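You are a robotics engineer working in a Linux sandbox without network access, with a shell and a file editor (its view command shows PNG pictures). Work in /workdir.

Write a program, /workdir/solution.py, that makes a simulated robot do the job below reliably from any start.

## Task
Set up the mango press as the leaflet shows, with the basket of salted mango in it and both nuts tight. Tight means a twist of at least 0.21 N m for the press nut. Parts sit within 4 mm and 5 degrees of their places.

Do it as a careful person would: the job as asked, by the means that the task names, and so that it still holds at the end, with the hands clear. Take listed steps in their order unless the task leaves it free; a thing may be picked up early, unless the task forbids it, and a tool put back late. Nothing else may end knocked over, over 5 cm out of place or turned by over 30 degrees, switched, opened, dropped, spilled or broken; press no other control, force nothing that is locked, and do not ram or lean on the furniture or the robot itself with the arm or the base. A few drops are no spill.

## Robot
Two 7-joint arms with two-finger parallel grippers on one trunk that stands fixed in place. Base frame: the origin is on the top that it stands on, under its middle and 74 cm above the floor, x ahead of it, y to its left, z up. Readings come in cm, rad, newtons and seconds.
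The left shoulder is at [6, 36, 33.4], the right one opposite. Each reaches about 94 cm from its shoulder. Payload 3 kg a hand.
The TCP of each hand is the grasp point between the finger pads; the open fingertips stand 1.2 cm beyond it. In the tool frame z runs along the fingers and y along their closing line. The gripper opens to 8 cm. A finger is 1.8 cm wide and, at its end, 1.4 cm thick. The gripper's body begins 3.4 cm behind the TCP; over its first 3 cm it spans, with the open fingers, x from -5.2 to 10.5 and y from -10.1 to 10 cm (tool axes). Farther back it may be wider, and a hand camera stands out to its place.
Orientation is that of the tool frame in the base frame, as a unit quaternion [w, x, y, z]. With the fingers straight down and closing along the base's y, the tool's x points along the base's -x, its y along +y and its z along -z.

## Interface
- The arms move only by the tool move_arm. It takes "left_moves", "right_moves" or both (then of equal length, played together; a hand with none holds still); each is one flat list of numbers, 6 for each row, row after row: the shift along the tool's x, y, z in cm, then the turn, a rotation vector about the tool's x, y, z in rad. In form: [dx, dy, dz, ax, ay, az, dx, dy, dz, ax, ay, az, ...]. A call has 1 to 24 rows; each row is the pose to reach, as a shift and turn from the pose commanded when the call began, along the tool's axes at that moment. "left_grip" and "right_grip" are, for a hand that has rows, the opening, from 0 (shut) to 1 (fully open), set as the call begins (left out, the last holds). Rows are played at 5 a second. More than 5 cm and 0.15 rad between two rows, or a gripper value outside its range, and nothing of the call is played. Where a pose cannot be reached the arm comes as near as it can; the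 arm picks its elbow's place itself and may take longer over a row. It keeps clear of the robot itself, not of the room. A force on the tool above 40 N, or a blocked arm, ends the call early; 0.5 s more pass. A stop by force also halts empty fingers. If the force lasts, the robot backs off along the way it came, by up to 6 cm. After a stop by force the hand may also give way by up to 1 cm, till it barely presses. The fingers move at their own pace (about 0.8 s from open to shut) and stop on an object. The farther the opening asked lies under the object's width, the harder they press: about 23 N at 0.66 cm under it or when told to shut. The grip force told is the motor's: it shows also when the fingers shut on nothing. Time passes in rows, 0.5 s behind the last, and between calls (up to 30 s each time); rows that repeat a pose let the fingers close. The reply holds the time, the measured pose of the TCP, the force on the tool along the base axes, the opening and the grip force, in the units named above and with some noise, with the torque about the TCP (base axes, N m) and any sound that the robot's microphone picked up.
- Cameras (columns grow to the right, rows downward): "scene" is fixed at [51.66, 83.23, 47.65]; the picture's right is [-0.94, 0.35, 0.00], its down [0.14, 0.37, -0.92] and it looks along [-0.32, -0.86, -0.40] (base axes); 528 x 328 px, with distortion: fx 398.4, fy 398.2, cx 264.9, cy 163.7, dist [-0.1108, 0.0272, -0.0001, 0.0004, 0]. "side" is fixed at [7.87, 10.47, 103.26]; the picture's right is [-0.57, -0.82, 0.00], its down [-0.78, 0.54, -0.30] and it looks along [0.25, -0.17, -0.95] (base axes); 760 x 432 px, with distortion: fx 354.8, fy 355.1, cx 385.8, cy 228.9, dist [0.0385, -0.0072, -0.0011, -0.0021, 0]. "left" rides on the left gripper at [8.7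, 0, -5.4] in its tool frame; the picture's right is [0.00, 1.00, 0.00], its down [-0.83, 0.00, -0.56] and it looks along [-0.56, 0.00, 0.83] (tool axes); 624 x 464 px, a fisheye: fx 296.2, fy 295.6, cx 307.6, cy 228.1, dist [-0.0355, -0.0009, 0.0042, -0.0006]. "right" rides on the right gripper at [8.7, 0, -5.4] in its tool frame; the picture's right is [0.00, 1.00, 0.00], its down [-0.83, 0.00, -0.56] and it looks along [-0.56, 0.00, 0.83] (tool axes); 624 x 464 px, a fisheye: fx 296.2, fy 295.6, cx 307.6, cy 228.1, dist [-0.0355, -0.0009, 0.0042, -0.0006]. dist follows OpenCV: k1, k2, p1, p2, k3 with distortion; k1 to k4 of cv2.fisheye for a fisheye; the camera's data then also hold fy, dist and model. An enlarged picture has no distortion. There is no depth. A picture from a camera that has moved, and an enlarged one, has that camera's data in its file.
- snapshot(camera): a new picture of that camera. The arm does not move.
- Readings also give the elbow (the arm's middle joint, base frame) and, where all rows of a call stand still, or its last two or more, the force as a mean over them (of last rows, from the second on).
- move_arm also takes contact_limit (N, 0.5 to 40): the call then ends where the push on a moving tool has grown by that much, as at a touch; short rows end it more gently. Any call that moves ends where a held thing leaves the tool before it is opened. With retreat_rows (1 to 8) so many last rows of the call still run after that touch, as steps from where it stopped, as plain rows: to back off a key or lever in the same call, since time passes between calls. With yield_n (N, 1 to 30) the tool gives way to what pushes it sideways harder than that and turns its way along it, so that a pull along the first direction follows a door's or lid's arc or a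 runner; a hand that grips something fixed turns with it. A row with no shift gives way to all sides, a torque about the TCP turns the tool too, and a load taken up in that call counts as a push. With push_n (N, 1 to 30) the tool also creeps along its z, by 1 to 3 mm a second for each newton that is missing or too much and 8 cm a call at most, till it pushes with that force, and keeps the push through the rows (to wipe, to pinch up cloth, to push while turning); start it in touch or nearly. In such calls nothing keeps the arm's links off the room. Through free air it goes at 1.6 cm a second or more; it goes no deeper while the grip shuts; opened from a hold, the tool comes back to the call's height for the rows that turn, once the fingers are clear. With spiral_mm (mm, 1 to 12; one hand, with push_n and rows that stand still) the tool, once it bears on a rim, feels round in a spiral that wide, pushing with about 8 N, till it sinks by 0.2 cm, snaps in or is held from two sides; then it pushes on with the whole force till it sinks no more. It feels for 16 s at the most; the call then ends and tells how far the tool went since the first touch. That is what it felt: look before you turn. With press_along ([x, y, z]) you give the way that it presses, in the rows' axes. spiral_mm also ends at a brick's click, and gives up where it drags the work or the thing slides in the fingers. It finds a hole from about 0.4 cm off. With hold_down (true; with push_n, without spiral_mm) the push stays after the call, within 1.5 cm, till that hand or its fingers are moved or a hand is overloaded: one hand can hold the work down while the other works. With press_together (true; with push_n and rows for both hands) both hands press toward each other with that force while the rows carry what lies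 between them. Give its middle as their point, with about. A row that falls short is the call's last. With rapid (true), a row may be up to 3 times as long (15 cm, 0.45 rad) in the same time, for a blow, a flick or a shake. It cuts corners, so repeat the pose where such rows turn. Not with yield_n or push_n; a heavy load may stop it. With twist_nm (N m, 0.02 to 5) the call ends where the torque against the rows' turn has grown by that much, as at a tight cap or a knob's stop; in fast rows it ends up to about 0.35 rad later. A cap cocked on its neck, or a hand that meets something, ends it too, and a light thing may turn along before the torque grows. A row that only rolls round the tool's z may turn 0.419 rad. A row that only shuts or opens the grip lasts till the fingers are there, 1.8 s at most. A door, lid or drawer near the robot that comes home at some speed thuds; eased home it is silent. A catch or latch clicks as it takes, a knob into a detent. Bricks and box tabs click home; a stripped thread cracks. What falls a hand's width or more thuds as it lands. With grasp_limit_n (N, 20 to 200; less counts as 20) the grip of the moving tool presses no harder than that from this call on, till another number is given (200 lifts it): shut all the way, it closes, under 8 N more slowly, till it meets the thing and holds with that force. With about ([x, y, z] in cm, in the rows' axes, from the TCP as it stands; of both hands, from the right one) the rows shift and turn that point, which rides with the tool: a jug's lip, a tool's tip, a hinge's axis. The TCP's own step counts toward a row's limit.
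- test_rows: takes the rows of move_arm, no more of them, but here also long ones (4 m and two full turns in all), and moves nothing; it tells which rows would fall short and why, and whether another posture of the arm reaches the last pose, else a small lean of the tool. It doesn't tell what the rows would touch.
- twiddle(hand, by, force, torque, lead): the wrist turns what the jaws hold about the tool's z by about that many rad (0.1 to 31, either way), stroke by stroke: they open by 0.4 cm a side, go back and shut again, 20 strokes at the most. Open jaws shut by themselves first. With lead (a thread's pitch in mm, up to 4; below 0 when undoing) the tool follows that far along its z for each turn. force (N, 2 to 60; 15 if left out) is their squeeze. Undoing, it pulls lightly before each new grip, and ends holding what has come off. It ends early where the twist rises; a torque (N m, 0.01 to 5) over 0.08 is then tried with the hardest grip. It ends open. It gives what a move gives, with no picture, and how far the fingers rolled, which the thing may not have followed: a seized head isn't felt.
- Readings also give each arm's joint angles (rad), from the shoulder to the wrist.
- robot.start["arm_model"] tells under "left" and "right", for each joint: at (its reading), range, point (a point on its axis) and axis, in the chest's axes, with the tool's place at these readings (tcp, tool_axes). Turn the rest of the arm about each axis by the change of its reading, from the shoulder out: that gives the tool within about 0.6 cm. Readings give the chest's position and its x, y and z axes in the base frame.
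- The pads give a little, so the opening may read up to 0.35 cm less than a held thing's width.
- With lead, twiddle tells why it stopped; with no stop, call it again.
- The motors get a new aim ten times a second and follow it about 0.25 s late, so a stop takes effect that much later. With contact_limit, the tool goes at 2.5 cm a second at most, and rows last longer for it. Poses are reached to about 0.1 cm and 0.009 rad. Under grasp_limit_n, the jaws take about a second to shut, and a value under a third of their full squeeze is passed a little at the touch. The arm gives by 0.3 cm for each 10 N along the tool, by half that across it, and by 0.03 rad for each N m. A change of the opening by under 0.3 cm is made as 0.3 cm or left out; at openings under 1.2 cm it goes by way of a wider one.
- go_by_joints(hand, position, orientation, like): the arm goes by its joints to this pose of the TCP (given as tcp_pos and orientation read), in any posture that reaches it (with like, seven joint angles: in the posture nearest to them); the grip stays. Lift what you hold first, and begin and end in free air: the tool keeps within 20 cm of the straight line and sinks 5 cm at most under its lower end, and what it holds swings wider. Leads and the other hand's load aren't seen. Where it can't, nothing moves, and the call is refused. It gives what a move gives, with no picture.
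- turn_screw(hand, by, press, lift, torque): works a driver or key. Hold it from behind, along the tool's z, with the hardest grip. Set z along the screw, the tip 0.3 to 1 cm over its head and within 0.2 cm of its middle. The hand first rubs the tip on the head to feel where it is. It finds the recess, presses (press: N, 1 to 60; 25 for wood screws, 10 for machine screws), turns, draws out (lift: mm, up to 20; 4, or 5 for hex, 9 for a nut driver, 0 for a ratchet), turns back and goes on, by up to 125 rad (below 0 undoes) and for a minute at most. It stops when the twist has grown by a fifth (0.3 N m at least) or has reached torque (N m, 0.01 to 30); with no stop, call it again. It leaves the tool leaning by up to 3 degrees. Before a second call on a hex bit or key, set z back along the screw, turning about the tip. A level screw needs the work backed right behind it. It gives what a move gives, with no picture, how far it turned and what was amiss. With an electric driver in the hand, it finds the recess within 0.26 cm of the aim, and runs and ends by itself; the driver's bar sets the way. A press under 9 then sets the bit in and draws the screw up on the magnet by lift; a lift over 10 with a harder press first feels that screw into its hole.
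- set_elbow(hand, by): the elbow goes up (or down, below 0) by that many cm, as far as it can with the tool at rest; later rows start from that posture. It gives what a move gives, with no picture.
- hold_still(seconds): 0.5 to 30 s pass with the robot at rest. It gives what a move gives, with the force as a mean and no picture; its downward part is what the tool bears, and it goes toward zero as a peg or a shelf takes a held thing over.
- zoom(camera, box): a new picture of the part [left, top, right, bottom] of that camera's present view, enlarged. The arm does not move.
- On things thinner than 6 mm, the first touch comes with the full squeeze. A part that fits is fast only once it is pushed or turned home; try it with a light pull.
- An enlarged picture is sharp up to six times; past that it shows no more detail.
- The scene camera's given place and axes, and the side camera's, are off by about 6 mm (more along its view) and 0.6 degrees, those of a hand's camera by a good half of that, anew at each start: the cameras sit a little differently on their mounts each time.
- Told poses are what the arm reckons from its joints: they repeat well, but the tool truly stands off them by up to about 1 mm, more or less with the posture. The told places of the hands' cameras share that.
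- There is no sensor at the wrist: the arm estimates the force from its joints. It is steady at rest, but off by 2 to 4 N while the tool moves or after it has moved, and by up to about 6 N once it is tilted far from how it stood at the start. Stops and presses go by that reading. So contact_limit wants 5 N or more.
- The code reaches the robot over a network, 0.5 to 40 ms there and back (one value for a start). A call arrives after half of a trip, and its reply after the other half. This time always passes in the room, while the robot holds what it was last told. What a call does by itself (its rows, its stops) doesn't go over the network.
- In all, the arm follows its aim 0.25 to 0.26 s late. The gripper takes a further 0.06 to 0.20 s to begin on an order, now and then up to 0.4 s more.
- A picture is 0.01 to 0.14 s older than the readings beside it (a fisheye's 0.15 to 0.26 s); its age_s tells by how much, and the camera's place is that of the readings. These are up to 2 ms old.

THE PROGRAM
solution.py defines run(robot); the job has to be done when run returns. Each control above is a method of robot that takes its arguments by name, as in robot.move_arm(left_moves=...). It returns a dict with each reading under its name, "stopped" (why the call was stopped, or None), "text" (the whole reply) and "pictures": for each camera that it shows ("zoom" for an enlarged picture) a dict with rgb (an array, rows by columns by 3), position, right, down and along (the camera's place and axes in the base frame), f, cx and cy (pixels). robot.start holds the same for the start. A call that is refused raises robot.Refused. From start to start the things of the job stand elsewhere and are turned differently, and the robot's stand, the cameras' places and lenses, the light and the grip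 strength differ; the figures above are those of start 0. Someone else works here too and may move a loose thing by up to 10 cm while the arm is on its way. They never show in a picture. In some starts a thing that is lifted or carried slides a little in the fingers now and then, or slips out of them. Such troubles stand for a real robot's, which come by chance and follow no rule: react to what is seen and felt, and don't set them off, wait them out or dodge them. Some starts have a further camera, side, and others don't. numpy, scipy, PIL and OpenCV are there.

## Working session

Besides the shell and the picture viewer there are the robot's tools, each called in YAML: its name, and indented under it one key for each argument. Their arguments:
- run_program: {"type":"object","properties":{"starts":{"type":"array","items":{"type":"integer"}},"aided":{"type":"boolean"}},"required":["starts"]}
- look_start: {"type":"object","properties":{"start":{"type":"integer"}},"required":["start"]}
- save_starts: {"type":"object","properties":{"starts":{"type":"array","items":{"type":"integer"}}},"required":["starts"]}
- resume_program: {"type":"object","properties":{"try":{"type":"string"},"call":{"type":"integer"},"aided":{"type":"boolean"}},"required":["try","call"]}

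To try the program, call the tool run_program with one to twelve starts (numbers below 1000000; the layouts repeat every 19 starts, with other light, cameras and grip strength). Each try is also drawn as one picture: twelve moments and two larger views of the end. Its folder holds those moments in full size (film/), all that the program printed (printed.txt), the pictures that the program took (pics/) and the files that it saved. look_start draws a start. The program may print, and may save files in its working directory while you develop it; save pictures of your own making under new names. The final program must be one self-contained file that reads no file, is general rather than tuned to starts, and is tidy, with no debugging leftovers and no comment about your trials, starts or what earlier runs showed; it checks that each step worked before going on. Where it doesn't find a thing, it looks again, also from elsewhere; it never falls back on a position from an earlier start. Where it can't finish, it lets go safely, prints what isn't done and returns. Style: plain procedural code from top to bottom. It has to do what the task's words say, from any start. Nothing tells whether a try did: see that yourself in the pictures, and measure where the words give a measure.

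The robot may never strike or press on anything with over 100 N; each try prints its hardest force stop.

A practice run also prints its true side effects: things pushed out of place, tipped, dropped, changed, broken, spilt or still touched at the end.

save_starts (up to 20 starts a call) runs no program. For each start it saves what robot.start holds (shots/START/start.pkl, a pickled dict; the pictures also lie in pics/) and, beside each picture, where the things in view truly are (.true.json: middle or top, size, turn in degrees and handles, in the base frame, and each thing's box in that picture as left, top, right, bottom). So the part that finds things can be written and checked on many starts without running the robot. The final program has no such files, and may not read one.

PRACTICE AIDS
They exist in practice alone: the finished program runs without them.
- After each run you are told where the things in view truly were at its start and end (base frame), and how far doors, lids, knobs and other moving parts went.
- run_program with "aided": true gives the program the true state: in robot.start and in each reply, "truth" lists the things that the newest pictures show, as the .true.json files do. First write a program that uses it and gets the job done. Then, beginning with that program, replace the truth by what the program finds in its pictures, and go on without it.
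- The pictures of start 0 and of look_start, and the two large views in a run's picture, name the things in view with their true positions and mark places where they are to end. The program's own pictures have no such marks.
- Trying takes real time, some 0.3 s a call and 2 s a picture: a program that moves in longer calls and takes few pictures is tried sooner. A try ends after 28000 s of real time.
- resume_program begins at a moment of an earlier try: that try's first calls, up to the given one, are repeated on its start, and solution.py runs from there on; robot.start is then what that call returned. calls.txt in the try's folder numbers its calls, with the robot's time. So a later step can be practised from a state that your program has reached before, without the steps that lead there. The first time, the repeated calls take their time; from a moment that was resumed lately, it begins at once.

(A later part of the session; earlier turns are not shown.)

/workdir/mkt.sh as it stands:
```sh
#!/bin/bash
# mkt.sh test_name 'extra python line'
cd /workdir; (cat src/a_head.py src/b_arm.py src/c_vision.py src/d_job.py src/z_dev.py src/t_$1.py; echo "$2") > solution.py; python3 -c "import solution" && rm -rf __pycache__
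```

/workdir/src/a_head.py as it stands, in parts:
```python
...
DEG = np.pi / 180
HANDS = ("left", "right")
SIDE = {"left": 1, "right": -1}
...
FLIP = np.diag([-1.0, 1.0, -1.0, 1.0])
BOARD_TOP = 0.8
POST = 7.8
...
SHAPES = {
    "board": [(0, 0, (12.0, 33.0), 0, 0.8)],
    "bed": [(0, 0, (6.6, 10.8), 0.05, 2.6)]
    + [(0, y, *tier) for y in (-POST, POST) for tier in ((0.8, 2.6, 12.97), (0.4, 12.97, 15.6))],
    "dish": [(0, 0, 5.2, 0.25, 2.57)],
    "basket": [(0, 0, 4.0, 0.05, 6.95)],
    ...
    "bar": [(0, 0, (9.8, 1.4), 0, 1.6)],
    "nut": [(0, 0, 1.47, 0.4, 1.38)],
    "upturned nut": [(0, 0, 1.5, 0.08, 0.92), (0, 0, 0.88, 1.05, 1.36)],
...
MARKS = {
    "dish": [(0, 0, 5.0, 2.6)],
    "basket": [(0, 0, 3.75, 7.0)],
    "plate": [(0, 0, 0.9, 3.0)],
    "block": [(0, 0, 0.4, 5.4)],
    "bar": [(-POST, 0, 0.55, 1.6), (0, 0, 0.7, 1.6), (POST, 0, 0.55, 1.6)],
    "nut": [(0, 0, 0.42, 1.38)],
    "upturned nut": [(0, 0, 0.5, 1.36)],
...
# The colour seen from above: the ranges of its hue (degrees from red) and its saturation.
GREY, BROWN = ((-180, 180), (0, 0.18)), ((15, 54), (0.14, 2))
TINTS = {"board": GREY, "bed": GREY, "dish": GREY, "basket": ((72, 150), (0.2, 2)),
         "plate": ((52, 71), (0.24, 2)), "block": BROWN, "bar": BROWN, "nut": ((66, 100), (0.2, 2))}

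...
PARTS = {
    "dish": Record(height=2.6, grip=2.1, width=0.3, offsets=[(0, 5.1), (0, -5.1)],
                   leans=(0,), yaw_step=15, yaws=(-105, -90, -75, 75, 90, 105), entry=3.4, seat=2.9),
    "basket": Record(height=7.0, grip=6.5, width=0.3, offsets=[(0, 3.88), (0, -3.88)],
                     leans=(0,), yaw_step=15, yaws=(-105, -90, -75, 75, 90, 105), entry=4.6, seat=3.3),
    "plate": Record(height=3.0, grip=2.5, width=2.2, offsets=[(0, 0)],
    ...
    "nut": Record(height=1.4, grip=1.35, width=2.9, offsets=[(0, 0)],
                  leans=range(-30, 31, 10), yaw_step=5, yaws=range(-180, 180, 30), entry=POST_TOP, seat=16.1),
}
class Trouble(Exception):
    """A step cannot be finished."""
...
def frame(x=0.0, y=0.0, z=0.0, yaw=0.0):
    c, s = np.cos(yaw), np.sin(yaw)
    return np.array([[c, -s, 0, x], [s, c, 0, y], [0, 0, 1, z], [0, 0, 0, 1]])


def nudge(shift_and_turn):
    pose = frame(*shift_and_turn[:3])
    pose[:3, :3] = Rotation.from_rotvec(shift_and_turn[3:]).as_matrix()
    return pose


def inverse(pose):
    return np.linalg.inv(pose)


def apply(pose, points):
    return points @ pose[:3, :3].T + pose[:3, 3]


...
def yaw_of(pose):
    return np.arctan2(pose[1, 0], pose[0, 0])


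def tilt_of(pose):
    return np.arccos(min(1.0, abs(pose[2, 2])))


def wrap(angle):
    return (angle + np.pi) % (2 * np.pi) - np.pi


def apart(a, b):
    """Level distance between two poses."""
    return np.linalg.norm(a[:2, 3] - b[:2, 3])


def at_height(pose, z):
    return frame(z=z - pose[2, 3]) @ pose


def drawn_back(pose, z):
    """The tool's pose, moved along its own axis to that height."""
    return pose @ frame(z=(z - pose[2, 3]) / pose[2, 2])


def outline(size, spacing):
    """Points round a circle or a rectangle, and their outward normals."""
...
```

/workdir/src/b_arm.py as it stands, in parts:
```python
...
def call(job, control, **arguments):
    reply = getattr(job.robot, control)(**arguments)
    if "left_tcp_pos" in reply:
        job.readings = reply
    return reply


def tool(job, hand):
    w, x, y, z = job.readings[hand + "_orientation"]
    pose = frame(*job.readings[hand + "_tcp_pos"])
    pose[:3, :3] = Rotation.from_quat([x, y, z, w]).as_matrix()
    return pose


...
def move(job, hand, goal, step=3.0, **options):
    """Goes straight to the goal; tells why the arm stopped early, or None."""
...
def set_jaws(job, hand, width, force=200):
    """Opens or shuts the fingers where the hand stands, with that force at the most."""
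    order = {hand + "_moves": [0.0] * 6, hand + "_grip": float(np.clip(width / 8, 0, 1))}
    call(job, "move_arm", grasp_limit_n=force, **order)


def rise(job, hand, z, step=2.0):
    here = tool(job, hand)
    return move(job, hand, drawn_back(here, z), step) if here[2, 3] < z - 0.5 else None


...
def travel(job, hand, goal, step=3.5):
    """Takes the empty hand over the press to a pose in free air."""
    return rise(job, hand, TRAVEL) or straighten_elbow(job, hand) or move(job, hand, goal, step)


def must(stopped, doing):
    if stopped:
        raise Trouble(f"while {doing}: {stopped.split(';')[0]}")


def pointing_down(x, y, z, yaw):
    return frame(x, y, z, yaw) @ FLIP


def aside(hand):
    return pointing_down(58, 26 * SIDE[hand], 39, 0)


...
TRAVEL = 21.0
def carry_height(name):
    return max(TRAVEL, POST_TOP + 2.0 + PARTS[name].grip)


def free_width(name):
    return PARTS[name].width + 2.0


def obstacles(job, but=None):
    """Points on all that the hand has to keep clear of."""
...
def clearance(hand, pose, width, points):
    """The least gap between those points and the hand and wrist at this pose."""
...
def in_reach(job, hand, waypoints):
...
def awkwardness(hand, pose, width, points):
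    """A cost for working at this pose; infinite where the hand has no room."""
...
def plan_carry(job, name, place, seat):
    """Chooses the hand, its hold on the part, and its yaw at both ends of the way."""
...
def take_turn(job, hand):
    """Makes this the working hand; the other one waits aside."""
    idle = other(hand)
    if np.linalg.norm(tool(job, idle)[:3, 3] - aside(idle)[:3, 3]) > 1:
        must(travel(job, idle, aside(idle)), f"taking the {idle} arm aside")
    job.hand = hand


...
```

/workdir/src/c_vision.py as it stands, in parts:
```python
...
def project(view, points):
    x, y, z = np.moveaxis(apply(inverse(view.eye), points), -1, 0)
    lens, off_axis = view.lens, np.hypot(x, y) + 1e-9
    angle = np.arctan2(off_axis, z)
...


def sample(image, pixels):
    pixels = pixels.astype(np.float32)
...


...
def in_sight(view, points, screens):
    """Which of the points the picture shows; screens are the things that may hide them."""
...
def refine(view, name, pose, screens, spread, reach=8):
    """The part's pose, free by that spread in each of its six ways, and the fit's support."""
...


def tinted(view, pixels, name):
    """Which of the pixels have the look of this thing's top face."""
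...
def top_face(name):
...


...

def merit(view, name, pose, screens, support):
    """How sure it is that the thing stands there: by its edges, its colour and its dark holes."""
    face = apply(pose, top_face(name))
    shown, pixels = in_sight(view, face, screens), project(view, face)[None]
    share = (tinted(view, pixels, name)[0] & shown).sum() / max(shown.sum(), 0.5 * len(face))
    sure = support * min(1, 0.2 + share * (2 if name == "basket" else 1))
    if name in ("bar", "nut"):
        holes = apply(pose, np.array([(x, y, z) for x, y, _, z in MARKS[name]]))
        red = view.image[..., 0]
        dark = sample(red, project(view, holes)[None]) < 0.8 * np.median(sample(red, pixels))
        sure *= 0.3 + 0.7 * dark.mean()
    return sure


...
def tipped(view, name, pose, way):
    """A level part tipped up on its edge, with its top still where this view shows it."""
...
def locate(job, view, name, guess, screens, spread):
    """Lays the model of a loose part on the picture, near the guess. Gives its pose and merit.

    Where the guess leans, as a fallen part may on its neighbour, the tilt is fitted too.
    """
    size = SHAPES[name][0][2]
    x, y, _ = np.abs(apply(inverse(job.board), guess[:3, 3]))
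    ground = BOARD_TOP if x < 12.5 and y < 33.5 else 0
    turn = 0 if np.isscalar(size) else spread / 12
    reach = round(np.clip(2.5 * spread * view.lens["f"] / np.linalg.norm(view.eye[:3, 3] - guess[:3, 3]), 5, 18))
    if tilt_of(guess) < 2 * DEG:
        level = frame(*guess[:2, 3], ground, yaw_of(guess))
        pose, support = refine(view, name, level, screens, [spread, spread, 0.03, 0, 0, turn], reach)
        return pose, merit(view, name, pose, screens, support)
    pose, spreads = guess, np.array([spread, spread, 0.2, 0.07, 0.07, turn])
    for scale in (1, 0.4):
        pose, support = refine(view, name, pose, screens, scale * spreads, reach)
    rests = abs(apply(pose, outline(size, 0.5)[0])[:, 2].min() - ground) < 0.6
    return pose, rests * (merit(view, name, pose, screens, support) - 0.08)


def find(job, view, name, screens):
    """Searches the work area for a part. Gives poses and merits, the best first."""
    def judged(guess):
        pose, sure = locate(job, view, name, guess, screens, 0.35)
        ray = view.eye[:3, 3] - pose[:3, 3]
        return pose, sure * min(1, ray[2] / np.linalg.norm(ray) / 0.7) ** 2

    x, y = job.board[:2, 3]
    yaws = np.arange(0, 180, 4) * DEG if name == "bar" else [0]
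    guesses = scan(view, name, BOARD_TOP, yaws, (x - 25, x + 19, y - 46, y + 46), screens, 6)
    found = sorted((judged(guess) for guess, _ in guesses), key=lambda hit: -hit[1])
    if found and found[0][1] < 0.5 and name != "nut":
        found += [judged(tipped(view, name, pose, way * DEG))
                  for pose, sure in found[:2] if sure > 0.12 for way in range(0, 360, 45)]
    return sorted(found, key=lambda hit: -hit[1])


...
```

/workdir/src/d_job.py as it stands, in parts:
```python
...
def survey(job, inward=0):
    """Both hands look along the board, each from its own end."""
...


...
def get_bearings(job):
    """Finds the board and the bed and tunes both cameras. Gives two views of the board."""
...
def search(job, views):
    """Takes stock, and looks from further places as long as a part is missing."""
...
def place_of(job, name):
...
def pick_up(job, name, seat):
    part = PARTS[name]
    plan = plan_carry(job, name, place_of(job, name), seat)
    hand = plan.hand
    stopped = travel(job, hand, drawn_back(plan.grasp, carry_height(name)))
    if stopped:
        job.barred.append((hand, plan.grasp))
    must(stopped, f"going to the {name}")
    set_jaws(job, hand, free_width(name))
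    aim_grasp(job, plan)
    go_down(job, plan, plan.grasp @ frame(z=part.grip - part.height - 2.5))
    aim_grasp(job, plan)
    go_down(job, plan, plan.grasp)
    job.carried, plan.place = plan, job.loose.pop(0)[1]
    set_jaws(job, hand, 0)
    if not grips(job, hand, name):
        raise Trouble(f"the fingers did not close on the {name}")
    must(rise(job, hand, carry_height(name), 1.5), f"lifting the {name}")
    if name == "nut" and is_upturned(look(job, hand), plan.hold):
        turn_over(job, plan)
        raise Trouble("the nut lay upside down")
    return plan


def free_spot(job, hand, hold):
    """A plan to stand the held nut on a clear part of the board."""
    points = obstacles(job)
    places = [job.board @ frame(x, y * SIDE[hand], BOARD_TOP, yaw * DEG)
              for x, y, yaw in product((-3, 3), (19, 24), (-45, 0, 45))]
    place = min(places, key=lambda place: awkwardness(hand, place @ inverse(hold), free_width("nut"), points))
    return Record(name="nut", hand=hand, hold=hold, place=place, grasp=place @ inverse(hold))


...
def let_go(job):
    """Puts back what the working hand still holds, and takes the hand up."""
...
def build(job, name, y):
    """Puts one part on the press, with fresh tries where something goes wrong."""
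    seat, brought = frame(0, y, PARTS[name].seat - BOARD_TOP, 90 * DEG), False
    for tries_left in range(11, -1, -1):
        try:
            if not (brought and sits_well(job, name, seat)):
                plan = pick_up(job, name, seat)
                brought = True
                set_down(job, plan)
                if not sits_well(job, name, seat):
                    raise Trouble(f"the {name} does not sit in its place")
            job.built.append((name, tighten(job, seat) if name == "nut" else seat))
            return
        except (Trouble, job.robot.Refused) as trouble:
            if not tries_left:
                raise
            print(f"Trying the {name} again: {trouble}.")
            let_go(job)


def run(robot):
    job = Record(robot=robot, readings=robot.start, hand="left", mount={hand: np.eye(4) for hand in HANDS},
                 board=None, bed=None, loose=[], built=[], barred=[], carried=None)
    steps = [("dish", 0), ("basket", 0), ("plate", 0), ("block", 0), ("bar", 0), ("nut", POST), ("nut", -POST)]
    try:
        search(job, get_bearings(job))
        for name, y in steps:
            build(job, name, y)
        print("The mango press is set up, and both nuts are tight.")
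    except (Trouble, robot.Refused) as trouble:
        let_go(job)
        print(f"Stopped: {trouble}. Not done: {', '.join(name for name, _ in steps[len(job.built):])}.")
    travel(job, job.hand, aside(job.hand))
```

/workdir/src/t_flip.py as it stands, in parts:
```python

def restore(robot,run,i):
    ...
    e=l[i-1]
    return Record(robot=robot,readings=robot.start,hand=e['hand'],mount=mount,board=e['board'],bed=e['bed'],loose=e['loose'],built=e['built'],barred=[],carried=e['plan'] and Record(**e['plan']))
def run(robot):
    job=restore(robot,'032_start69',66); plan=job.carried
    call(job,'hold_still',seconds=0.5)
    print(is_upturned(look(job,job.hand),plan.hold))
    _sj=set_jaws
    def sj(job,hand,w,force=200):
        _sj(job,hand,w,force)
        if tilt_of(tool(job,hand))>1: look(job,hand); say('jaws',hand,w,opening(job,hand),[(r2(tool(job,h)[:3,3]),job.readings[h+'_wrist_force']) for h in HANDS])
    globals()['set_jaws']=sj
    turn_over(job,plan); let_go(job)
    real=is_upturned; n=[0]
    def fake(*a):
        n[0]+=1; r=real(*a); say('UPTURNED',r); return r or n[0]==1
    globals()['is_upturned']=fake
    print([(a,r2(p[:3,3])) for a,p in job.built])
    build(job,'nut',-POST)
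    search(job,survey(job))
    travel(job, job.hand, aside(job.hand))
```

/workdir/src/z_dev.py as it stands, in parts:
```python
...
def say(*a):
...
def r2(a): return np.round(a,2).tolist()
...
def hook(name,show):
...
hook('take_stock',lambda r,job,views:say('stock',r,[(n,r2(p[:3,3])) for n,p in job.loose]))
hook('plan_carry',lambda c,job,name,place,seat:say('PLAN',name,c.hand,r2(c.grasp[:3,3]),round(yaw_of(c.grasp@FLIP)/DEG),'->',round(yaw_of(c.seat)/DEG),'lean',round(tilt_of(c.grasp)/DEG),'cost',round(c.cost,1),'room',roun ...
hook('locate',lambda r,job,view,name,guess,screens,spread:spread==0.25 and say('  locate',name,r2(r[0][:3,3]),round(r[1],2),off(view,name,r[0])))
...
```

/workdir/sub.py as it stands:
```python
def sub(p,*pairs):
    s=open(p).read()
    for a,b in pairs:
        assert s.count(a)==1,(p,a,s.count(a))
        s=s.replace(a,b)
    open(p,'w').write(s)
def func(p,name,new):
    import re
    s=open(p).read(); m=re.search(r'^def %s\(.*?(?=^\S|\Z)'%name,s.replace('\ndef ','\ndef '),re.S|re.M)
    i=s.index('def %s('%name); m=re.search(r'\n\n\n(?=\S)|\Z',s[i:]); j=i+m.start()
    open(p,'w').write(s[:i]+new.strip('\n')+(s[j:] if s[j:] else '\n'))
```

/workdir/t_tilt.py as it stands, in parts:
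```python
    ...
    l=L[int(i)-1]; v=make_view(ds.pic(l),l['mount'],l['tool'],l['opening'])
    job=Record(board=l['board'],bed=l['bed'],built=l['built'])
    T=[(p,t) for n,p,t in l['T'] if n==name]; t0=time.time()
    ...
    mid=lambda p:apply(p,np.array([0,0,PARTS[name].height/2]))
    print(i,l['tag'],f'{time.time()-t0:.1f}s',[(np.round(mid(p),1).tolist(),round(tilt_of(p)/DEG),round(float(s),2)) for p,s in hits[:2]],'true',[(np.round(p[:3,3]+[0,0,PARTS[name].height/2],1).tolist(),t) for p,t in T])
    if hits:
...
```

View /workdir/m.png

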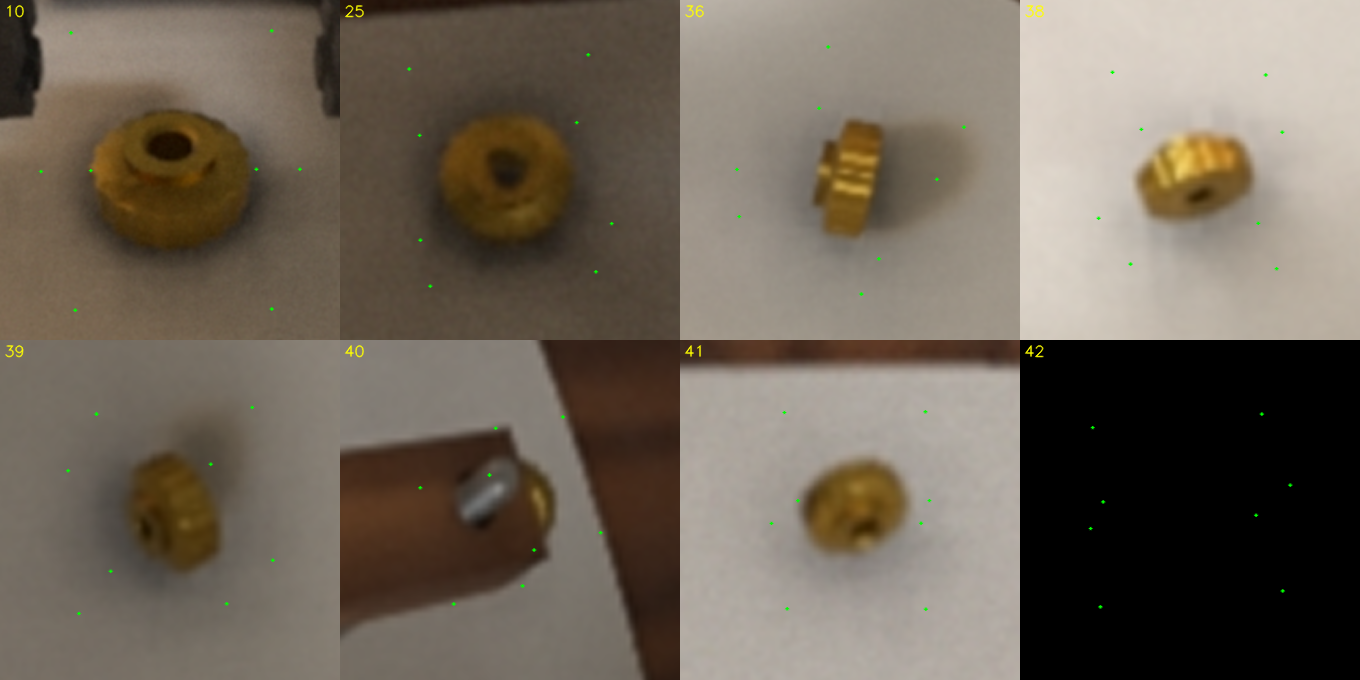

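```bash
cd /workdir; cp -r src /tmp/src_before_lying; python3 - <<'P'
from sub import *
sub('src/a_head.py',('''    "nut": [(0, 0, 1.47, 0.4, 1.38)],''','''    "nut": [(0, 0, 1.47, 0.4, 1.38), (0, 0, 0.88, 0.04, 0.35)],'''),
('''    "nut": [(0, 0, 0.42, 1.38)],''','''    "nut": [(0, 0, 0.42, 1.38), (0, 0, 0.5, 0.04)],'''),
('''GREY, BROWN = ((-180, 180), (0, 0.18)), ((15, 54), (0.14, 2))
TINTS = {"board": GREY, "bed": GREY, "dish": GREY, "basket": ((72, 150), (0.2, 2)),
         "plate": ((52, 71), (0.24, 2)), "block": BROWN, "bar": BROWN, "nut": ((66, 100), (0.2, 2))}''',
'''GREY, BROWN, BRASS = ((-180, 180), (0, 0.18)), ((15, 54), (0.14, 2)), ((66, 100), (0.2, 2))
TINTS = {"board": GREY, "bed": GREY, "dish": GREY, "basket": ((72, 150), (0.2, 2)),
         "plate": ((52, 71), (0.24, 2)), "block": BROWN, "bar": BROWN, "nut": BRASS, "upturned nut": BRASS}'''),
('leans=range(-30, 31, 10)','leans=range(-30, 21, 10)'))
func('src/c_vision.py','merit','''def merit(view, name, pose, screens, support):
    """How sure it is that the thing stands there: by its edges, its colour and its dark holes."""
    face = apply(pose, top_face(name))
    shown, pixels = in_sight(view, face, screens), project(view, face)[None]
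    share = (tinted(view, pixels, name)[0] & shown).sum() / max(shown.sum(), 0.5 * len(face))
    sure = support * min(1, 0.2 + share * (2 if name == "basket" else 1))
    if name in ("bar", "nut", "upturned nut") and not on_its_side(pose):
        holes = apply(pose, np.array([(x, y, z) for x, y, _, z in MARKS[name] if z > 1]))
        red = view.image[..., 0]
        dark = sample(red, project(view, holes)[None]) < 0.8 * np.median(sample(red, pixels))
        sure *= 0.3 + 0.7 * dark.mean()
    return sure
''')
func('src/c_vision.py','tipped','''def tipped(view, name, pose, way, tilt):
    """A level part tipped by that angle, and still where this view shows it."""
    _, _, size, bottom, top = SHAPES[name][0]
    guess = pose @ nudge(tilt * np.array([0, 0, 0, np.cos(way), np.sin(way), 0]))
    guess[2, 3] += pose[2, 3] - apply(guess, outline(size, 0.5)[0])[:, 2].min()
    old = apply(pose, np.array([0, 0, top])) - view.eye[:3, 3]
    new = apply(guess, np.array([0, 0, top - (top - bottom) * (1 - np.cos(tilt)) / 2])) - view.eye[:3, 3]
    return frame(*(old * new[2] / old[2] - new)) @ guess
''')
sub('src/c_vision.py',('''        pose, support = refine(view, name, level, screens, [spread, spread, 0.03, 0, 0, turn], reach)
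        return pose, merit(view, name, pose, screens, support)
''','''        hits = []
        for shape in (name, "upturned nut") if name == job.lifted == "nut" else (name,):
            pose, support = refine(view, shape, level, screens, [spread, spread, 0.03, 0, 0, turn], reach)
            hits.append((pose, merit(view, shape, pose, screens, support)))
        return max(hits, key=lambda hit: hit[1])
'''),
('''    if found and found[0][1] < 0.5 and name != "nut":
        found += [judged(tipped(view, name, pose, way * DEG))
                  for pose, sure in found[:2] if sure > 0.12 for way in range(0, 360, 45)]
''','''    if found and found[0][1] < 0.5:
        tips = [(way, 13) for way in range(0, 360, 45) if name != "nut"]
        if name == job.lifted and name in ("block", "nut"):
            tips += [(way, 90) for way in range(0, 360, 20)]
        found += [judged(tipped(view, name, pose, way * DEG, tilt * DEG))
                  for pose, sure in found[:2] for way, tilt in tips if sure > 0.12 or tilt == 90]
'''))
sub('src/a_head.py',('''def wrap(angle):''','''def on_its_side(pose):
    return tilt_of(pose) > 60 * DEG


def wrap(angle):'''))
sub('t_tilt.py',("built=l['built'])","built=l['built'],lifted=name)"),("round(tilt_of(p)/DEG),","round(tilt_of(p)/DEG),round(np.arctan2(p[1,2],p[0,2])/DEG),"))
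P
python3 t_tilt.py nut 036_start69:36,38,39,40,41,10,11,25,26,30
```

```text
36 aim_grasp 1.1s [([36.6, -22.5, 2.3], 90, -68, 0.58), ([36.7, -22.4, 2.2], 89, -62, 0.41)] true [([36.7, -22.5, 2.3], 90), ([33.0, 11.4, 16.1], 0)]
38 survey 1.8s [([36.7, -22.5, 2.4], 89, -70, 0.48), ([36.8, -22.9, 2.4], 89, 110, 0.41)] true [([36.7, -22.5, 2.3], 90), ([33.0, 11.4, 16.1], 0)]
39 search 1.8s [([36.6, -22.5, 2.6], 88, -70, 0.36), ([36.7, -22.8, 2.5], 89, 111, 0.33)] true [([36.7, -22.5, 2.3], 90), ([33.0, 11.4, 16.1], 0)]
40 search 1.6s [([51.6, -5.1, 1.4], 89, 73, 0.05), ([51.6, -5.2, 1.3], 88, 31, 0.05)] true [([36.7, -22.5, 2.3], 90), ([33.0, 11.4, 16.1], 0)]
41 search 1.3s [([36.8, -23.0, 2.1], 88, 111, 0.39), ([36.7, -22.6, 2.1], 88, -69, 0.38)] true [([36.7, -22.5, 2.3], 90), ([33.0, 11.4, 16.1], 0)]
10 aim_grasp 2.1s [([35.9, 22.3, 1.5], 0, 54, 0.42), ([35.9, 22.1, 1.9], 90, 91, 0.23)] true [([35.9, 22.3, 1.5], 180), ([33.0, 11.4, 16.1], 0)]
11 survey 0.7s [([36.0, 22.4, 1.5], 0, -142, 0.66), ([52.1, 20.6, 0.7], 0, 7, 0.02)] true [([35.9, 22.3, 1.5], 180), ([33.0, 11.4, 16.1], 0)]
25 aim_grasp 1.7s [([39.9, 20.9, 1.5], 0, 72, 0.44), ([40.2, 20.7, 2.4], 90, 150, 0.18)] true [([40.1, 20.9, 1.5], 180), ([33.0, 11.4, 16.1], 0)]
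26 aim_grasp 0.6s [([40.1, 20.9, 1.5], 0, 92, 0.5), ([51.3, 0.4, 0.7], 0, 21, 0.01)] true [([40.1, 20.9, 1.5], 180), ([33.0, 11.4, 16.1], 0)]
30 aim_grasp 2.1s [([40.6, 19.0, 1.5], 0, -143, 0.48), ([40.6, 19.1, 1.9], 86, -151, 0.21)] true [([40.6, 19.0, 1.5], 180), ([33.0, 11.4, 16.1], 0)]
```

```bash
cd /workdir; diff -r /tmp/src_before_lying src | head -120; grep -n "lifted" src/*.py
```

```text
diff -r /tmp/src_before_lying/a_head.py src/a_head.py
40c40
<     "nut": [(0, 0, 1.47, 0.4, 1.38)],
---
>     "nut": [(0, 0, 1.47, 0.4, 1.38), (0, 0, 0.88, 0.04, 0.35)],
51c51
<     "nut": [(0, 0, 0.42, 1.38)],
---
>     "nut": [(0, 0, 0.42, 1.38), (0, 0, 0.5, 0.04)],
56c56
< GREY, BROWN = ((-180, 180), (0, 0.18)), ((15, 54), (0.14, 2))
---
> GREY, BROWN, BRASS = ((-180, 180), (0, 0.18)), ((15, 54), (0.14, 2)), ((66, 100), (0.2, 2))
58c58
<          "plate": ((52, 71), (0.24, 2)), "block": BROWN, "bar": BROWN, "nut": ((66, 100), (0.2, 2))}
---
>          "plate": ((52, 71), (0.24, 2)), "block": BROWN, "bar": BROWN, "nut": BRASS, "upturned nut": BRASS}
79c79
<                   leans=range(-30, 31, 10), yaw_step=5, yaws=range(-180, 180, 30), entry=POST_TOP, seat=16.1),
---
>                   leans=range(-30, 21, 10), yaw_step=5, yaws=range(-180, 180, 30), entry=POST_TOP, seat=16.1),
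117a118,121
> 
> 
> def on_its_side(pose):
>     return tilt_of(pose) > 60 * DEG
diff -r /tmp/src_before_lying/c_vision.py src/c_vision.py
230,231c230,231
<     if name in ("bar", "nut"):
<         holes = apply(pose, np.array([(x, y, z) for x, y, _, z in MARKS[name]]))
---
>     if name in ("bar", "nut", "upturned nut") and not on_its_side(pose):
>         holes = apply(pose, np.array([(x, y, z) for x, y, _, z in MARKS[name] if z > 1]))
243,246c243,246
< def tipped(view, name, pose, way):
<     """A level part tipped up on its edge, with its top still where this view shows it."""
<     _, _, size, _, top = SHAPES[name][0]
<     guess = pose @ nudge(13 * DEG * np.array([0, 0, 0, np.cos(way), np.sin(way), 0]))
---
> def tipped(view, name, pose, way, tilt):
>     """A level part tipped by that angle, and still where this view shows it."""
>     _, _, size, bottom, top = SHAPES[name][0]
>     guess = pose @ nudge(tilt * np.array([0, 0, 0, np.cos(way), np.sin(way), 0]))
248c248,249
<     old, new = (apply(each, np.array([0, 0, top])) - view.eye[:3, 3] for each in (pose, guess))
---
>     old = apply(pose, np.array([0, 0, top])) - view.eye[:3, 3]
>     new = apply(guess, np.array([0, 0, top - (top - bottom) * (1 - np.cos(tilt)) / 2])) - view.eye[:3, 3]
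264,265c265,269
<         pose, support = refine(view, name, level, screens, [spread, spread, 0.03, 0, 0, turn], reach)
<         return pose, merit(view, name, pose, screens, support)
---
>         hits = []
>         for shape in (name, "upturned nut") if name == job.lifted == "nut" else (name,):
>             pose, support = refine(view, shape, level, screens, [spread, spread, 0.03, 0, 0, turn], reach)
>             hits.append((pose, merit(view, shape, pose, screens, support)))
>         return max(hits, key=lambda hit: hit[1])
284,286c288,293
<     if found and found[0][1] < 0.5 and name != "nut":
<         found += [judged(tipped(view, name, pose, way * DEG))
<                   for pose, sure in found[:2] if sure > 0.12 for way in range(0, 360, 45)]
---
>     if found and found[0][1] < 0.5:
>         tips = [(way, 13) for way in range(0, 360, 45) if name != "nut"]
>         if name == job.lifted and name in ("block", "nut"):
>             tips += [(way, 90) for way in range(0, 360, 20)]
>         found += [judged(tipped(view, name, pose, way * DEG, tilt * DEG))
>                   for pose, sure in found[:2] for way, tilt in tips if sure > 0.12 or tilt == 90]
src/aided_job.py:70:            hold=held(job,h,name,hold,name+'_lifted')
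src/c_vision.py:266:        for shape in (name, "upturned nut") if name == job.lifted == "nut" else (name,):
src/c_vision.py:290:        if name == job.lifted and name in ("block", "nut"):
```

```bash
cd /workdir; python3 - <<'P'
from sub import *
func('src/c_vision.py','tipped','''def tipped(view, name, pose, way, tilt):
    """A level part tipped that way by that angle, and still where this view shows it."""
    _, _, size, bottom, top = SHAPES[name][0]
    guess = pose @ frame(yaw=way) @ pitch(tilt) @ frame(yaw=0 if np.isscalar(size) else -way)
    guess[2, 3] += pose[2, 3] - apply(guess, outline(size, 0.5)[0])[:, 2].min()
    old = apply(pose, np.array([0, 0, top])) - view.eye[:3, 3]
    new = apply(guess, np.array([0, 0, top - (top - bottom) * (1 - np.cos(tilt)) / 2])) - view.eye[:3, 3]
    return frame(*(old * new[2] / old[2] - new)) @ guess
''')
sub('src/a_head.py',('''def inverse(pose):''','''def pitch(angle):
    return nudge([0, 0, 0, 0, angle, 0])


def inverse(pose):'''))
sub('src/c_vision.py',('''    Where the guess leans, as a fallen part may on its neighbour, the tilt is fitted too.
''','''    A part that has fallen may be upside down, lie on its side or lean on its neighbour.
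'''),('''    pose, spreads = guess, np.array([spread, spread, 0.2, 0.07, 0.07, turn])
''','''    if on_its_side(guess):
        pose, spreads = at_height(guess, ground + size), np.array([0.03, spread, spread, 0.1, 0, 0])
    else:
        pose, spreads = guess, np.array([spread, spread, 0.2, 0.07, 0.07, turn])
'''))
func('src/b_arm.py','plan_carry','''def carries(job, name, place, seat):
    """The ways to take a part to its seat: the hand, its hold, and its yaw at both ends."""
    part, width, points = PARTS[name], free_width(name), obstacles(job, but=place)
    for hand, (x, y), lean in product(HANDS, part.offsets, part.leans):
        grip = part.grip + 1.2 * (np.cos(lean * DEG) - 1) + 0.9 * abs(np.sin(lean * DEG))
        hold = pitch(lean * DEG) @ frame(x, y, grip) @ FLIP
        seats = [frame(*seat[:3, 3], yaw * DEG) for yaw in part.yaws]
        rests = [job.bed @ turned @ inverse(hold) for turned in seats]
        rest_costs = [awkwardness(hand, rest, width, points[points[:, 2] > rest[2, 3]]) for rest in rests]
        for yaw in np.arange(0, 360, part.yaw_step) * DEG:
            grasp = place @ frame(yaw=yaw) @ inverse(hold)
            cost = awkwardness(hand, grasp, width, points) + x ** 2 / 12 + abs(lean) / 5
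            for turned, rest, rest_cost in zip(seats, rests, rest_costs):
                swing = abs(wrap(yaw_of(turned) - yaw - yaw_of(place))) * (3 if name == "bar" else 0.2)
                yield Record(cost=cost + rest_cost + swing, hand=hand, hold=hold, grasp=grasp, rest=rest, seat=turned)


def rightings(job, name, place):
    """The ways to stand up a part that lies on its side: the hand takes it leaning one way and leans over."""
    _, _, _, bottom, top = SHAPES[name][0]
    middle, points = frame(z=0.25) @ place @ frame(z=(bottom + top) / 2), obstacles(job, but=place)
    for hand, (yaw, lean) in product(HANDS, ((0, 42), (180, 20))):
        grasp, rest = (middle @ pitch((lean - less) * DEG) @ pointing_down(0, 0, 0, yaw * DEG) for less in (90, 152))
        cost = sum(awkwardness(hand, pose, free_width(name), points) for pose in (grasp, rest))
        yield Record(cost=cost, hand=hand, grasp=grasp, rest=rest)


def choose(job, name, ways):
    """The handiest of those ways that an arm can follow."""
    ways, height = [way for way in ways if way.cost < np.inf], carry_height(name)
    for way in ways:
        way.name = name
        way.cost += (way.hand != job.hand) / 2
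        way.cost += 10 * sum(way.hand == by and np.abs(pose - way.grasp).max() < 0.5 for by, pose in job.barred)
    ways.sort(key=lambda way: way.cost)
    for hand in dict.fromkeys(way.hand for way in ways):
        take_turn(job, hand)
        failed = []
        for way in ways:
            if way.hand != hand or any(pose is way.grasp or pose is way.rest for pose in failed):
                continue
            above = drawn_back(way.grasp, height)
            if not in_reach(job, hand, [above, way.grasp]):
                failed.append(way.grasp)
            elif not in_reach(job, hand, [above, at_height(way.rest, height), way.rest]):
                failed.append(way.rest)
            else:
                return way
    job.loose = []
    raise Trouble(f"neither hand can get at the {name}")
''')
sub('src/d_job.py',('''    part = PARTS[name]
    plan = plan_carry(job, name, place_of(job, name), seat)
''','''    part, place = PARTS[name], place_of(job, name)
    plan = choose(job, name, rightings(job, name, place) if on_its_side(place) else carries(job, name, place, seat))
'''),('''    job.carried, plan.place = plan, job.loose.pop(0)[1]
''','''    job.carried, job.lifted, plan.place = plan, name, job.loose.pop(0)[1]
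'''),('''    must(rise(job, hand, carry_height(name), 1.5), f"lifting the {name}")
''','''    if on_its_side(place):
        stand_up(job, plan)
        raise Trouble(f"the {name} lay on its side")
    must(rise(job, hand, carry_height(name), 1.5), f"lifting the {name}")
'''),('''def free_spot(job, hand, hold):''','''def stand_up(job, plan):
    """Lifts a lying part a little and turns it till it will drop onto its foot when let go."""
    for pose in (plan.grasp, plan.rest):
        must(move(job, plan.hand, drawn_back(pose, pose[2, 3] + 2), 0.5), f"standing the {plan.name} up")
    plan.grasp, plan.place = plan.rest, frame(*plan.rest[:2, 3], BOARD_TOP)


def free_spot(job, hand, hold):'''),
('''    seat, brought = frame(0, y, PARTS[name].seat - BOARD_TOP, 90 * DEG), False
    for tries_left in range(11, -1, -1):''','''    seat, brought, job.lifted = frame(0, y, PARTS[name].seat - BOARD_TOP, 90 * DEG), False, None
    for tries_left in range(15, -1, -1):'''),
("barred=[], carried=None)","barred=[], carried=None, lifted=None)"))
sub('src/z_dev.py',("""hook('plan_carry',lambda c,job,name,place,seat:say('PLAN',name,c.hand,r2(c.grasp[:3,3]),round(yaw_of(c.grasp@FLIP)/DEG),'->',round(yaw_of(c.seat)/DEG),'lean',round(tilt_of(c.grasp)/DEG),'cost',round(c.cost,1),'room',round(clearance(c.hand,c.grasp,free_width(name),obstacles(job,place)),1)))""",
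"""hook('choose',lambda c,job,name,ways:say('PLAN',name,c.hand,r2(c.grasp[:3,3]),round(yaw_of(c.grasp@FLIP)/DEG),'->',round(yaw_of(c.rest@FLIP)/DEG),'lean',round(tilt_of(c.grasp)/DEG),'cost',round(c.cost,1),'room',round(clearance(c.hand,c.grasp,free_width(name),obstacles(job,place_of(job,name))),1)))"""))
P
python3 t_tilt.py nut 036_start69:36,38,39,40,41; grep -n "" runs/036_start69/calls.txt | sed -n 772,782p | tr '\n' ';'; cat t_plan2.py | head -30
```

```text
36 aim_grasp 1.2s [([36.7, -22.5, 2.3], 90, -68, 0.56), ([36.7, -22.5, 2.3], 90, -67, 0.56)] true [([36.7, -22.5, 2.3], 90), ([33.0, 11.4, 16.1], 0)]
38 survey 1.5s [([36.7, -22.4, 2.3], 90, -74, 0.46), ([36.6, -22.5, 2.3], 90, -64, 0.45)] true [([36.7, -22.5, 2.3], 90), ([33.0, 11.4, 16.1], 0)]
39 search 1.4s [([36.6, -22.5, 2.3], 90, -64, 0.33), ([36.8, -22.9, 2.3], 90, 118, 0.32)] true [([36.7, -22.5, 2.3], 90), ([33.0, 11.4, 16.1], 0)]
40 search 1.6s [([51.4, -5.3, 1.5], 90, 44, 0.07), ([51.6, -5.2, 1.5], 90, 63, 0.05)] true [([36.7, -22.5, 2.3], 90), ([33.0, 11.4, 16.1], 0)]
41 search 1.7s [([36.8, -22.8, 2.3], 90, 118, 0.39), ([37.6, -22.7, 2.3], 90, -164, 0.35)] true [([36.7, -22.5, 2.3], 90), ([33.0, 11.4, 16.1], 0)]
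772:772 1345.9 s hold_still;773:773 1347.0 s move_arm;774:774 1348.8 s move_arm;775:775 1350.3 s test_rows;776:776 1350.3 s test_rows;777:777 1351.1 s move_arm;778:778 1351.8 s move_arm;779:779 1352.9 s hold_still;780:780 1352.9 s snapshot;781:781 1355.6 s move_arm;782:782 1358.8 s move_arm;import sys,ds,numpy as np,pickle,json,glob
g=ds.src('a_head','b_arm'); globals().update(g)
# for every layout: best clearance per loose part with the press built up to that step
NAMES={'brine dish':'dish','mango basket':'basket','pressing plate':'plate','pressure block':'block','press bar':'bar','press nut':'nut','press bed':'bed'}
for s in range(19):
    parts=[(n,frame(*p[:2,3],0.8,yaw_of(p))) for n,p in pickle.load(open('layouts.pkl','rb'))[s]]
    bed=[p for n,p in parts if n=='bed'][0]; bed=frame(*bed[:3,3])
    job=Record(bed=bed,board=at_height(bed,0),loose=[x for x in parts if x[0]!='bed'],built=[])
    out=[]
    for name,y in [("dish", 0), ("basket", 0), ("plate", 0), ("block", 0), ("bar", 0), ("nut", POST), ("nut", -POST)]:
        c=[x for x in job.loose if x[0]==name]
        if c:
            place=c[0][1]; part=PARTS[name]; P=obstacles(job,place); best=(99,)
            for hand in HANDS:
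                for (x,yy),lean in product(part.offsets,part.leans):
                    grip = part.grip + 1.2 * (np.cos(lean * DEG) - 1) + 0.9 * abs(np.sin(lean * DEG))
                    hold = nudge([0, 0, 0, 0, lean * DEG, 0]) @ frame(x, yy, grip) @ FLIP
                    for yaw in range(0,360,180 if name=='bar' else 15):
                        gr=place@frame(yaw=yaw*DEG)@inverse(hold)
                        if abs(wrist_turn(hand,gr))>155*DEG or not elbow_is_free(job,hand,gr): continue
                        k=awkwardness(hand,gr,free_width(name),P)+x*x/12+abs(lean)/5
                        if k<best[0]: best=(k,lean,clearance(hand,gr,free_width(name),P))
            if best[0]>3.2: out.append(f"{name}@{np.round(place[:2,3]).tolist()} "+' '.join(f'{v:.1f}' for v in best))
            job.loose=[x for x in job.loose if x is not c[0]]
        else: out.append(name+'?')
        job.built.append((name,frame(0,y,PARTS[name].seat-0.8,90*DEG)))
    print(s,np.round(bed[:2,3],1),out)
```

```bash
cd /workdir
python3 - <<'P'
s=open('src/t_flip.py').read()
head=s[:s.index('def run(robot)')].replace("barred=[],","barred=[],lifted=None,")
open('src/t_rim.py','w').write(head+'''def run(robot):
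    job=restore(robot,'036_start69',36); job.carried=None; job.loose=[]
    call(job,'hold_still',seconds=0.5)
    real=place_of
    def po(job,name): job.lifted=name; return real(job,name)
    globals()['place_of']=po
    try: build(job,'nut',-POST)
    except Trouble as t: print(t); let_go(job)
    survey(job)
    travel(job, job.hand, aside(job.hand))
''')
P
./mkt.sh rim ""
```

```text
(no output)
```

resume_program:
  try: "036_start69"
  call: 774
  aided: true

```text
start 69: the program ran to its end; ended at 1488 s after 105 calls; force stops 2, the hardest at 45 N; side effects: none; picture: runs/037_start69/film.png
truly, at the start (base frame, cm): brine dish middle [38.2, 22.8, 2.1], turned -90.0 degrees; mango basket middle [38.8, -16.2, 4.3], turned -90.0 degrees; pressing plate middle [23.4, 20.7, 2.3], turned -173.0 degrees; pressure block middle [35.0, 33.3, 3.5], turned 157.0 degrees; press bar middle [21.7, -26.1, 1.6], turned -48.0 degrees; press nut middle [23.9, -10.8, 1.5], turned 155.0 degrees; press nut middle [39.2, -25.6, 1.5], turned 177.0 degrees; mango press leaflet middle [58.2, 11.3, 13.3], turned -93.0 degrees; press bed middle [33.0, 3.3, 8.6], turned -90.0 degrees; press work board middle [33.0, 3.3, 0.4], turned -90.0 degrees
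truly, at the end (base frame, cm): brine dish middle [33.0, 3.6, 4.2], turned -124.0 degrees; mango basket middle [33.0, 3.5, 6.8], turned -94.0 degrees; pressing plate middle [33.0, 3.5, 10.0], turned -148.0 degrees; pressure block middle [33.1, 3.5, 12.0], turned 167.0 degrees; press bar middle [33.0, 3.5, 14.6], turned -90.0 degrees; press nut middle [52.5, 37.3, 0.7], turned -93.0 degrees; press nut middle [33.0, 11.4, 16.1], turned -123.0 degrees; mango press leaflet middle [58.5, 11.2, 13.3], turned -94.0 degrees; press bed middle [33.0, 3.6, 8.6], turned -90.0 degrees; press work board middle [33.0, 3.3, 0.4], turned -90.0 degrees
Trying the nut again: neither hand can get at the nut.
Trying the nut again: neither hand can get at the nut.
Trying the nut again: neither hand can get at the nut.
Trying the nut again: neither hand can get at the nut.
Trying the nut again: neither hand can get at the nut.
Trying the nut again: neither hand can get at the nut.
Trying the nut again: neither hand can get at the nut.
Trying the nut again: neither hand can get at the nut.
Trying the nut again: neither hand can get at the nut.
Trying the nut again: neither hand can get at the nut.
Trying the nut again: neither hand can get at the nut.
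Trying the nut again: neither hand can get at the nut.
Trying the nut again: neither hand can get at the nut.
Trying the nut again: neither hand can get at the nut.
Trying the nut again: neither hand can get at the nut.
neither hand can get at the nut
```

```bash
cd /workdir; cut -c1-220 runs/037_start69/log.txt | head -24
```

```text
[1364 p0] ELBOW gap 3.3 [1.02, -45.32, 64.32] [44.04, -27.0, 34.0]
[1368 p0] ELBOW gap 3.3 [1.02, -45.32, 64.32] [44.03, -27.01, 34.0]
[1369 p0] ELBOW gap 3.3 [1.02, -45.32, 64.32] [44.03, -27.01, 34.0]
[1371 p1] ELBOW gap 3.3 [1.02, -45.32, 64.32] [44.03, -27.01, 34.0]
[1371 p2] stock True [('nut', [52.35, 37.3, 0.0])]
[1371 p2] LET GO neither hand can get at the nut
[1376 p2] go_by_joints ('right', [1.02, -45.32, 64.32], [-1.2, -37.89, 65.19], [0.24, -0.49, -0.01, 2.54, -0.01, 1.09, -1.33]) 
[1379 p4] stock True [('nut', [52.35, 37.31, 0.0])]
[1379 p4] LET GO neither hand can get at the nut
[1386 p6] stock True [('nut', [52.37, 37.32, 0.0])]
[1386 p6] LET GO neither hand can get at the nut
[1393 p8] stock True [('nut', [52.37, 37.3, 0.0])]
[1393 p8] LET GO neither hand can get at the nut
[1400 p10] stock True [('nut', [52.34, 37.33, 0.0])]
[1400 p10] LET GO neither hand can get at the nut
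[1407 p12] stock True [('nut', [52.37, 37.35, 0.0])]
[1407 p12] LET GO neither hand can get at the nut
[1414 p14] stock True [('nut', [52.33, 37.34, 0.0])]
[1414 p14] LET GO neither hand can get at the nut
[1421 p16] stock True [('nut', [52.39, 37.33, 0.0])]
[1421 p16] LET GO neither hand can get at the nut
[1428 p18] stock True [('nut', [52.34, 37.31, 0.0])]
[1428 p18] LET GO neither hand can get at the nut
[1435 p20] stock True [('nut', [52.35, 37.31, 0.0])]
```

View /workdir/runs/037_start69/film.png

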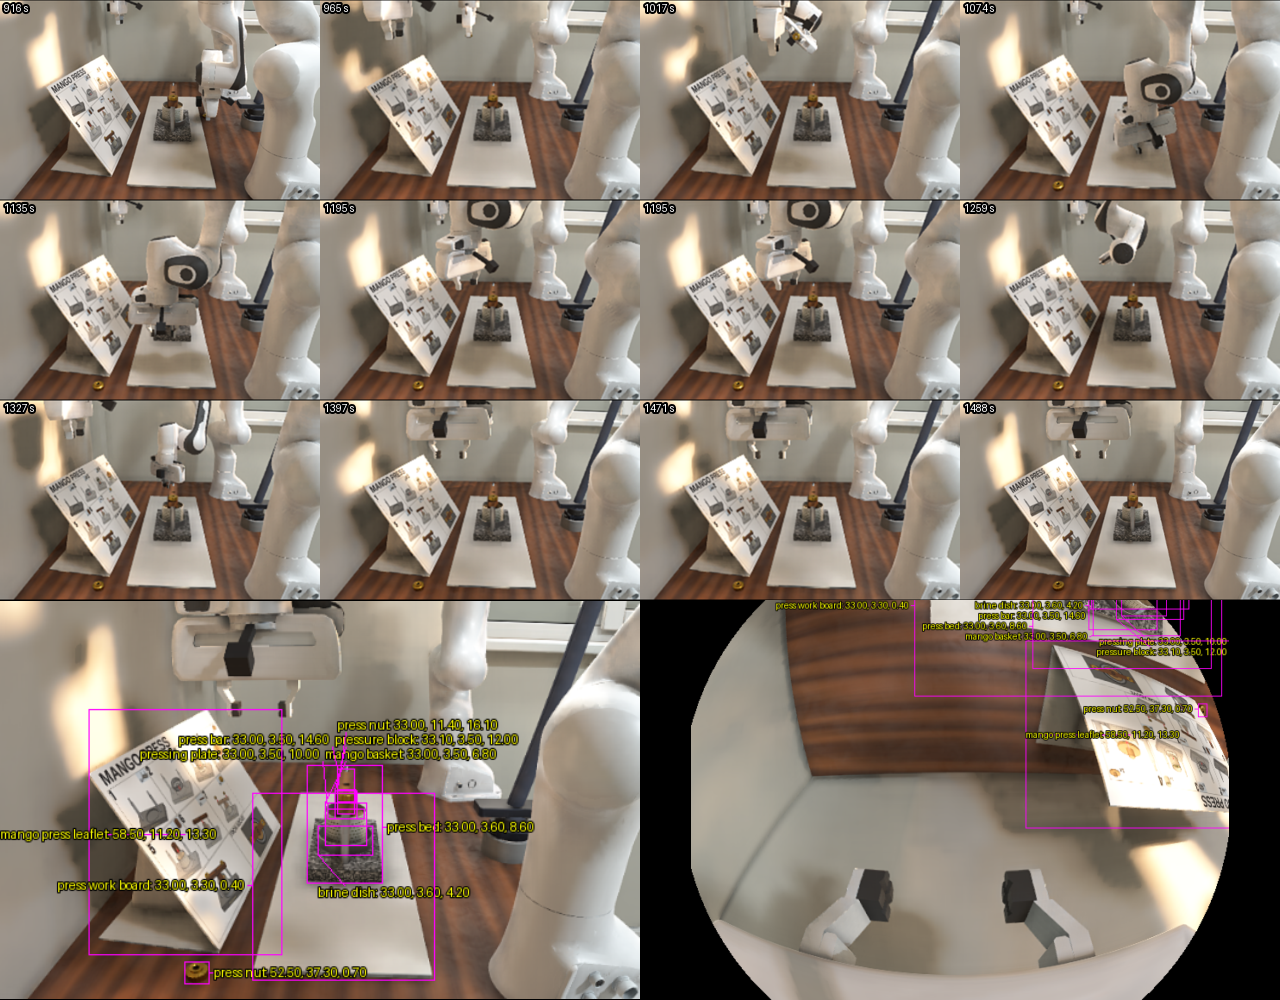

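```bash
cd /workdir
cat > src/t_lay.py <<'E'
def run(robot):
    job = Record(robot=robot, readings=robot.start, hand="left", mount={hand: np.eye(4) for hand in HANDS},
                 board=None, bed=None, loose=[], built=[], barred=[], carried=None, lifted=None)
    search(job, get_bearings(job))
    for name,a,b in (('block',-40,25),('nut',-52,28)):
      try:
        seat=frame(0,0 if name=='block' else POST,20,90*DEG)
        old=PARTS[name].leans; PARTS[name].leans=(a,)
        try: plan=pick_up(job,name,seat)
        finally: PARTS[name].leans=old
        h=plan.hand; pts=obstacles(job)
        c=[job.board@frame(x,y,2.3,w*DEG)@FLIP@pitch(-b*DEG) for x in (-4,0,4) for y in SIDE[h]*np.arange(14,30,3) for w in range(0,360,30)]
        g=min(c,key=lambda p:awkwardness(h,p,6,pts)+20/max(.1,min(12,np.linalg.norm(pts[:,:2]-p[:2,3],axis=1).min())))
        print(name,h,r2(g[:3,3]),r2(g[:3,0]))
        print(move(job,h,at_height(g,22),2.5),move(job,h,g,0.5,contact_limit=7),r2(tool(job,h)[:3,3]))
        set_jaws(job,h,7); job.carried=None; rise(job,h,TRAVEL); 
        keep=[x for x in job.loose if x[0]=='nut']; job.loose=[]; job.lifted=name
        search(job,survey(job))
        job.loose.sort(key=lambda x:apart(x[1],g))
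        for k in range(5):
            try: pick_up(job,name,seat); print('picked',name); let_go(job); break
            except Trouble as t: print(t); let_go(job)
      except Trouble as t: print('harness',t); let_go(job)
    travel(job, job.hand, aside(job.hand))
E
./mkt.sh lay ""
```

```text
(no output)
```

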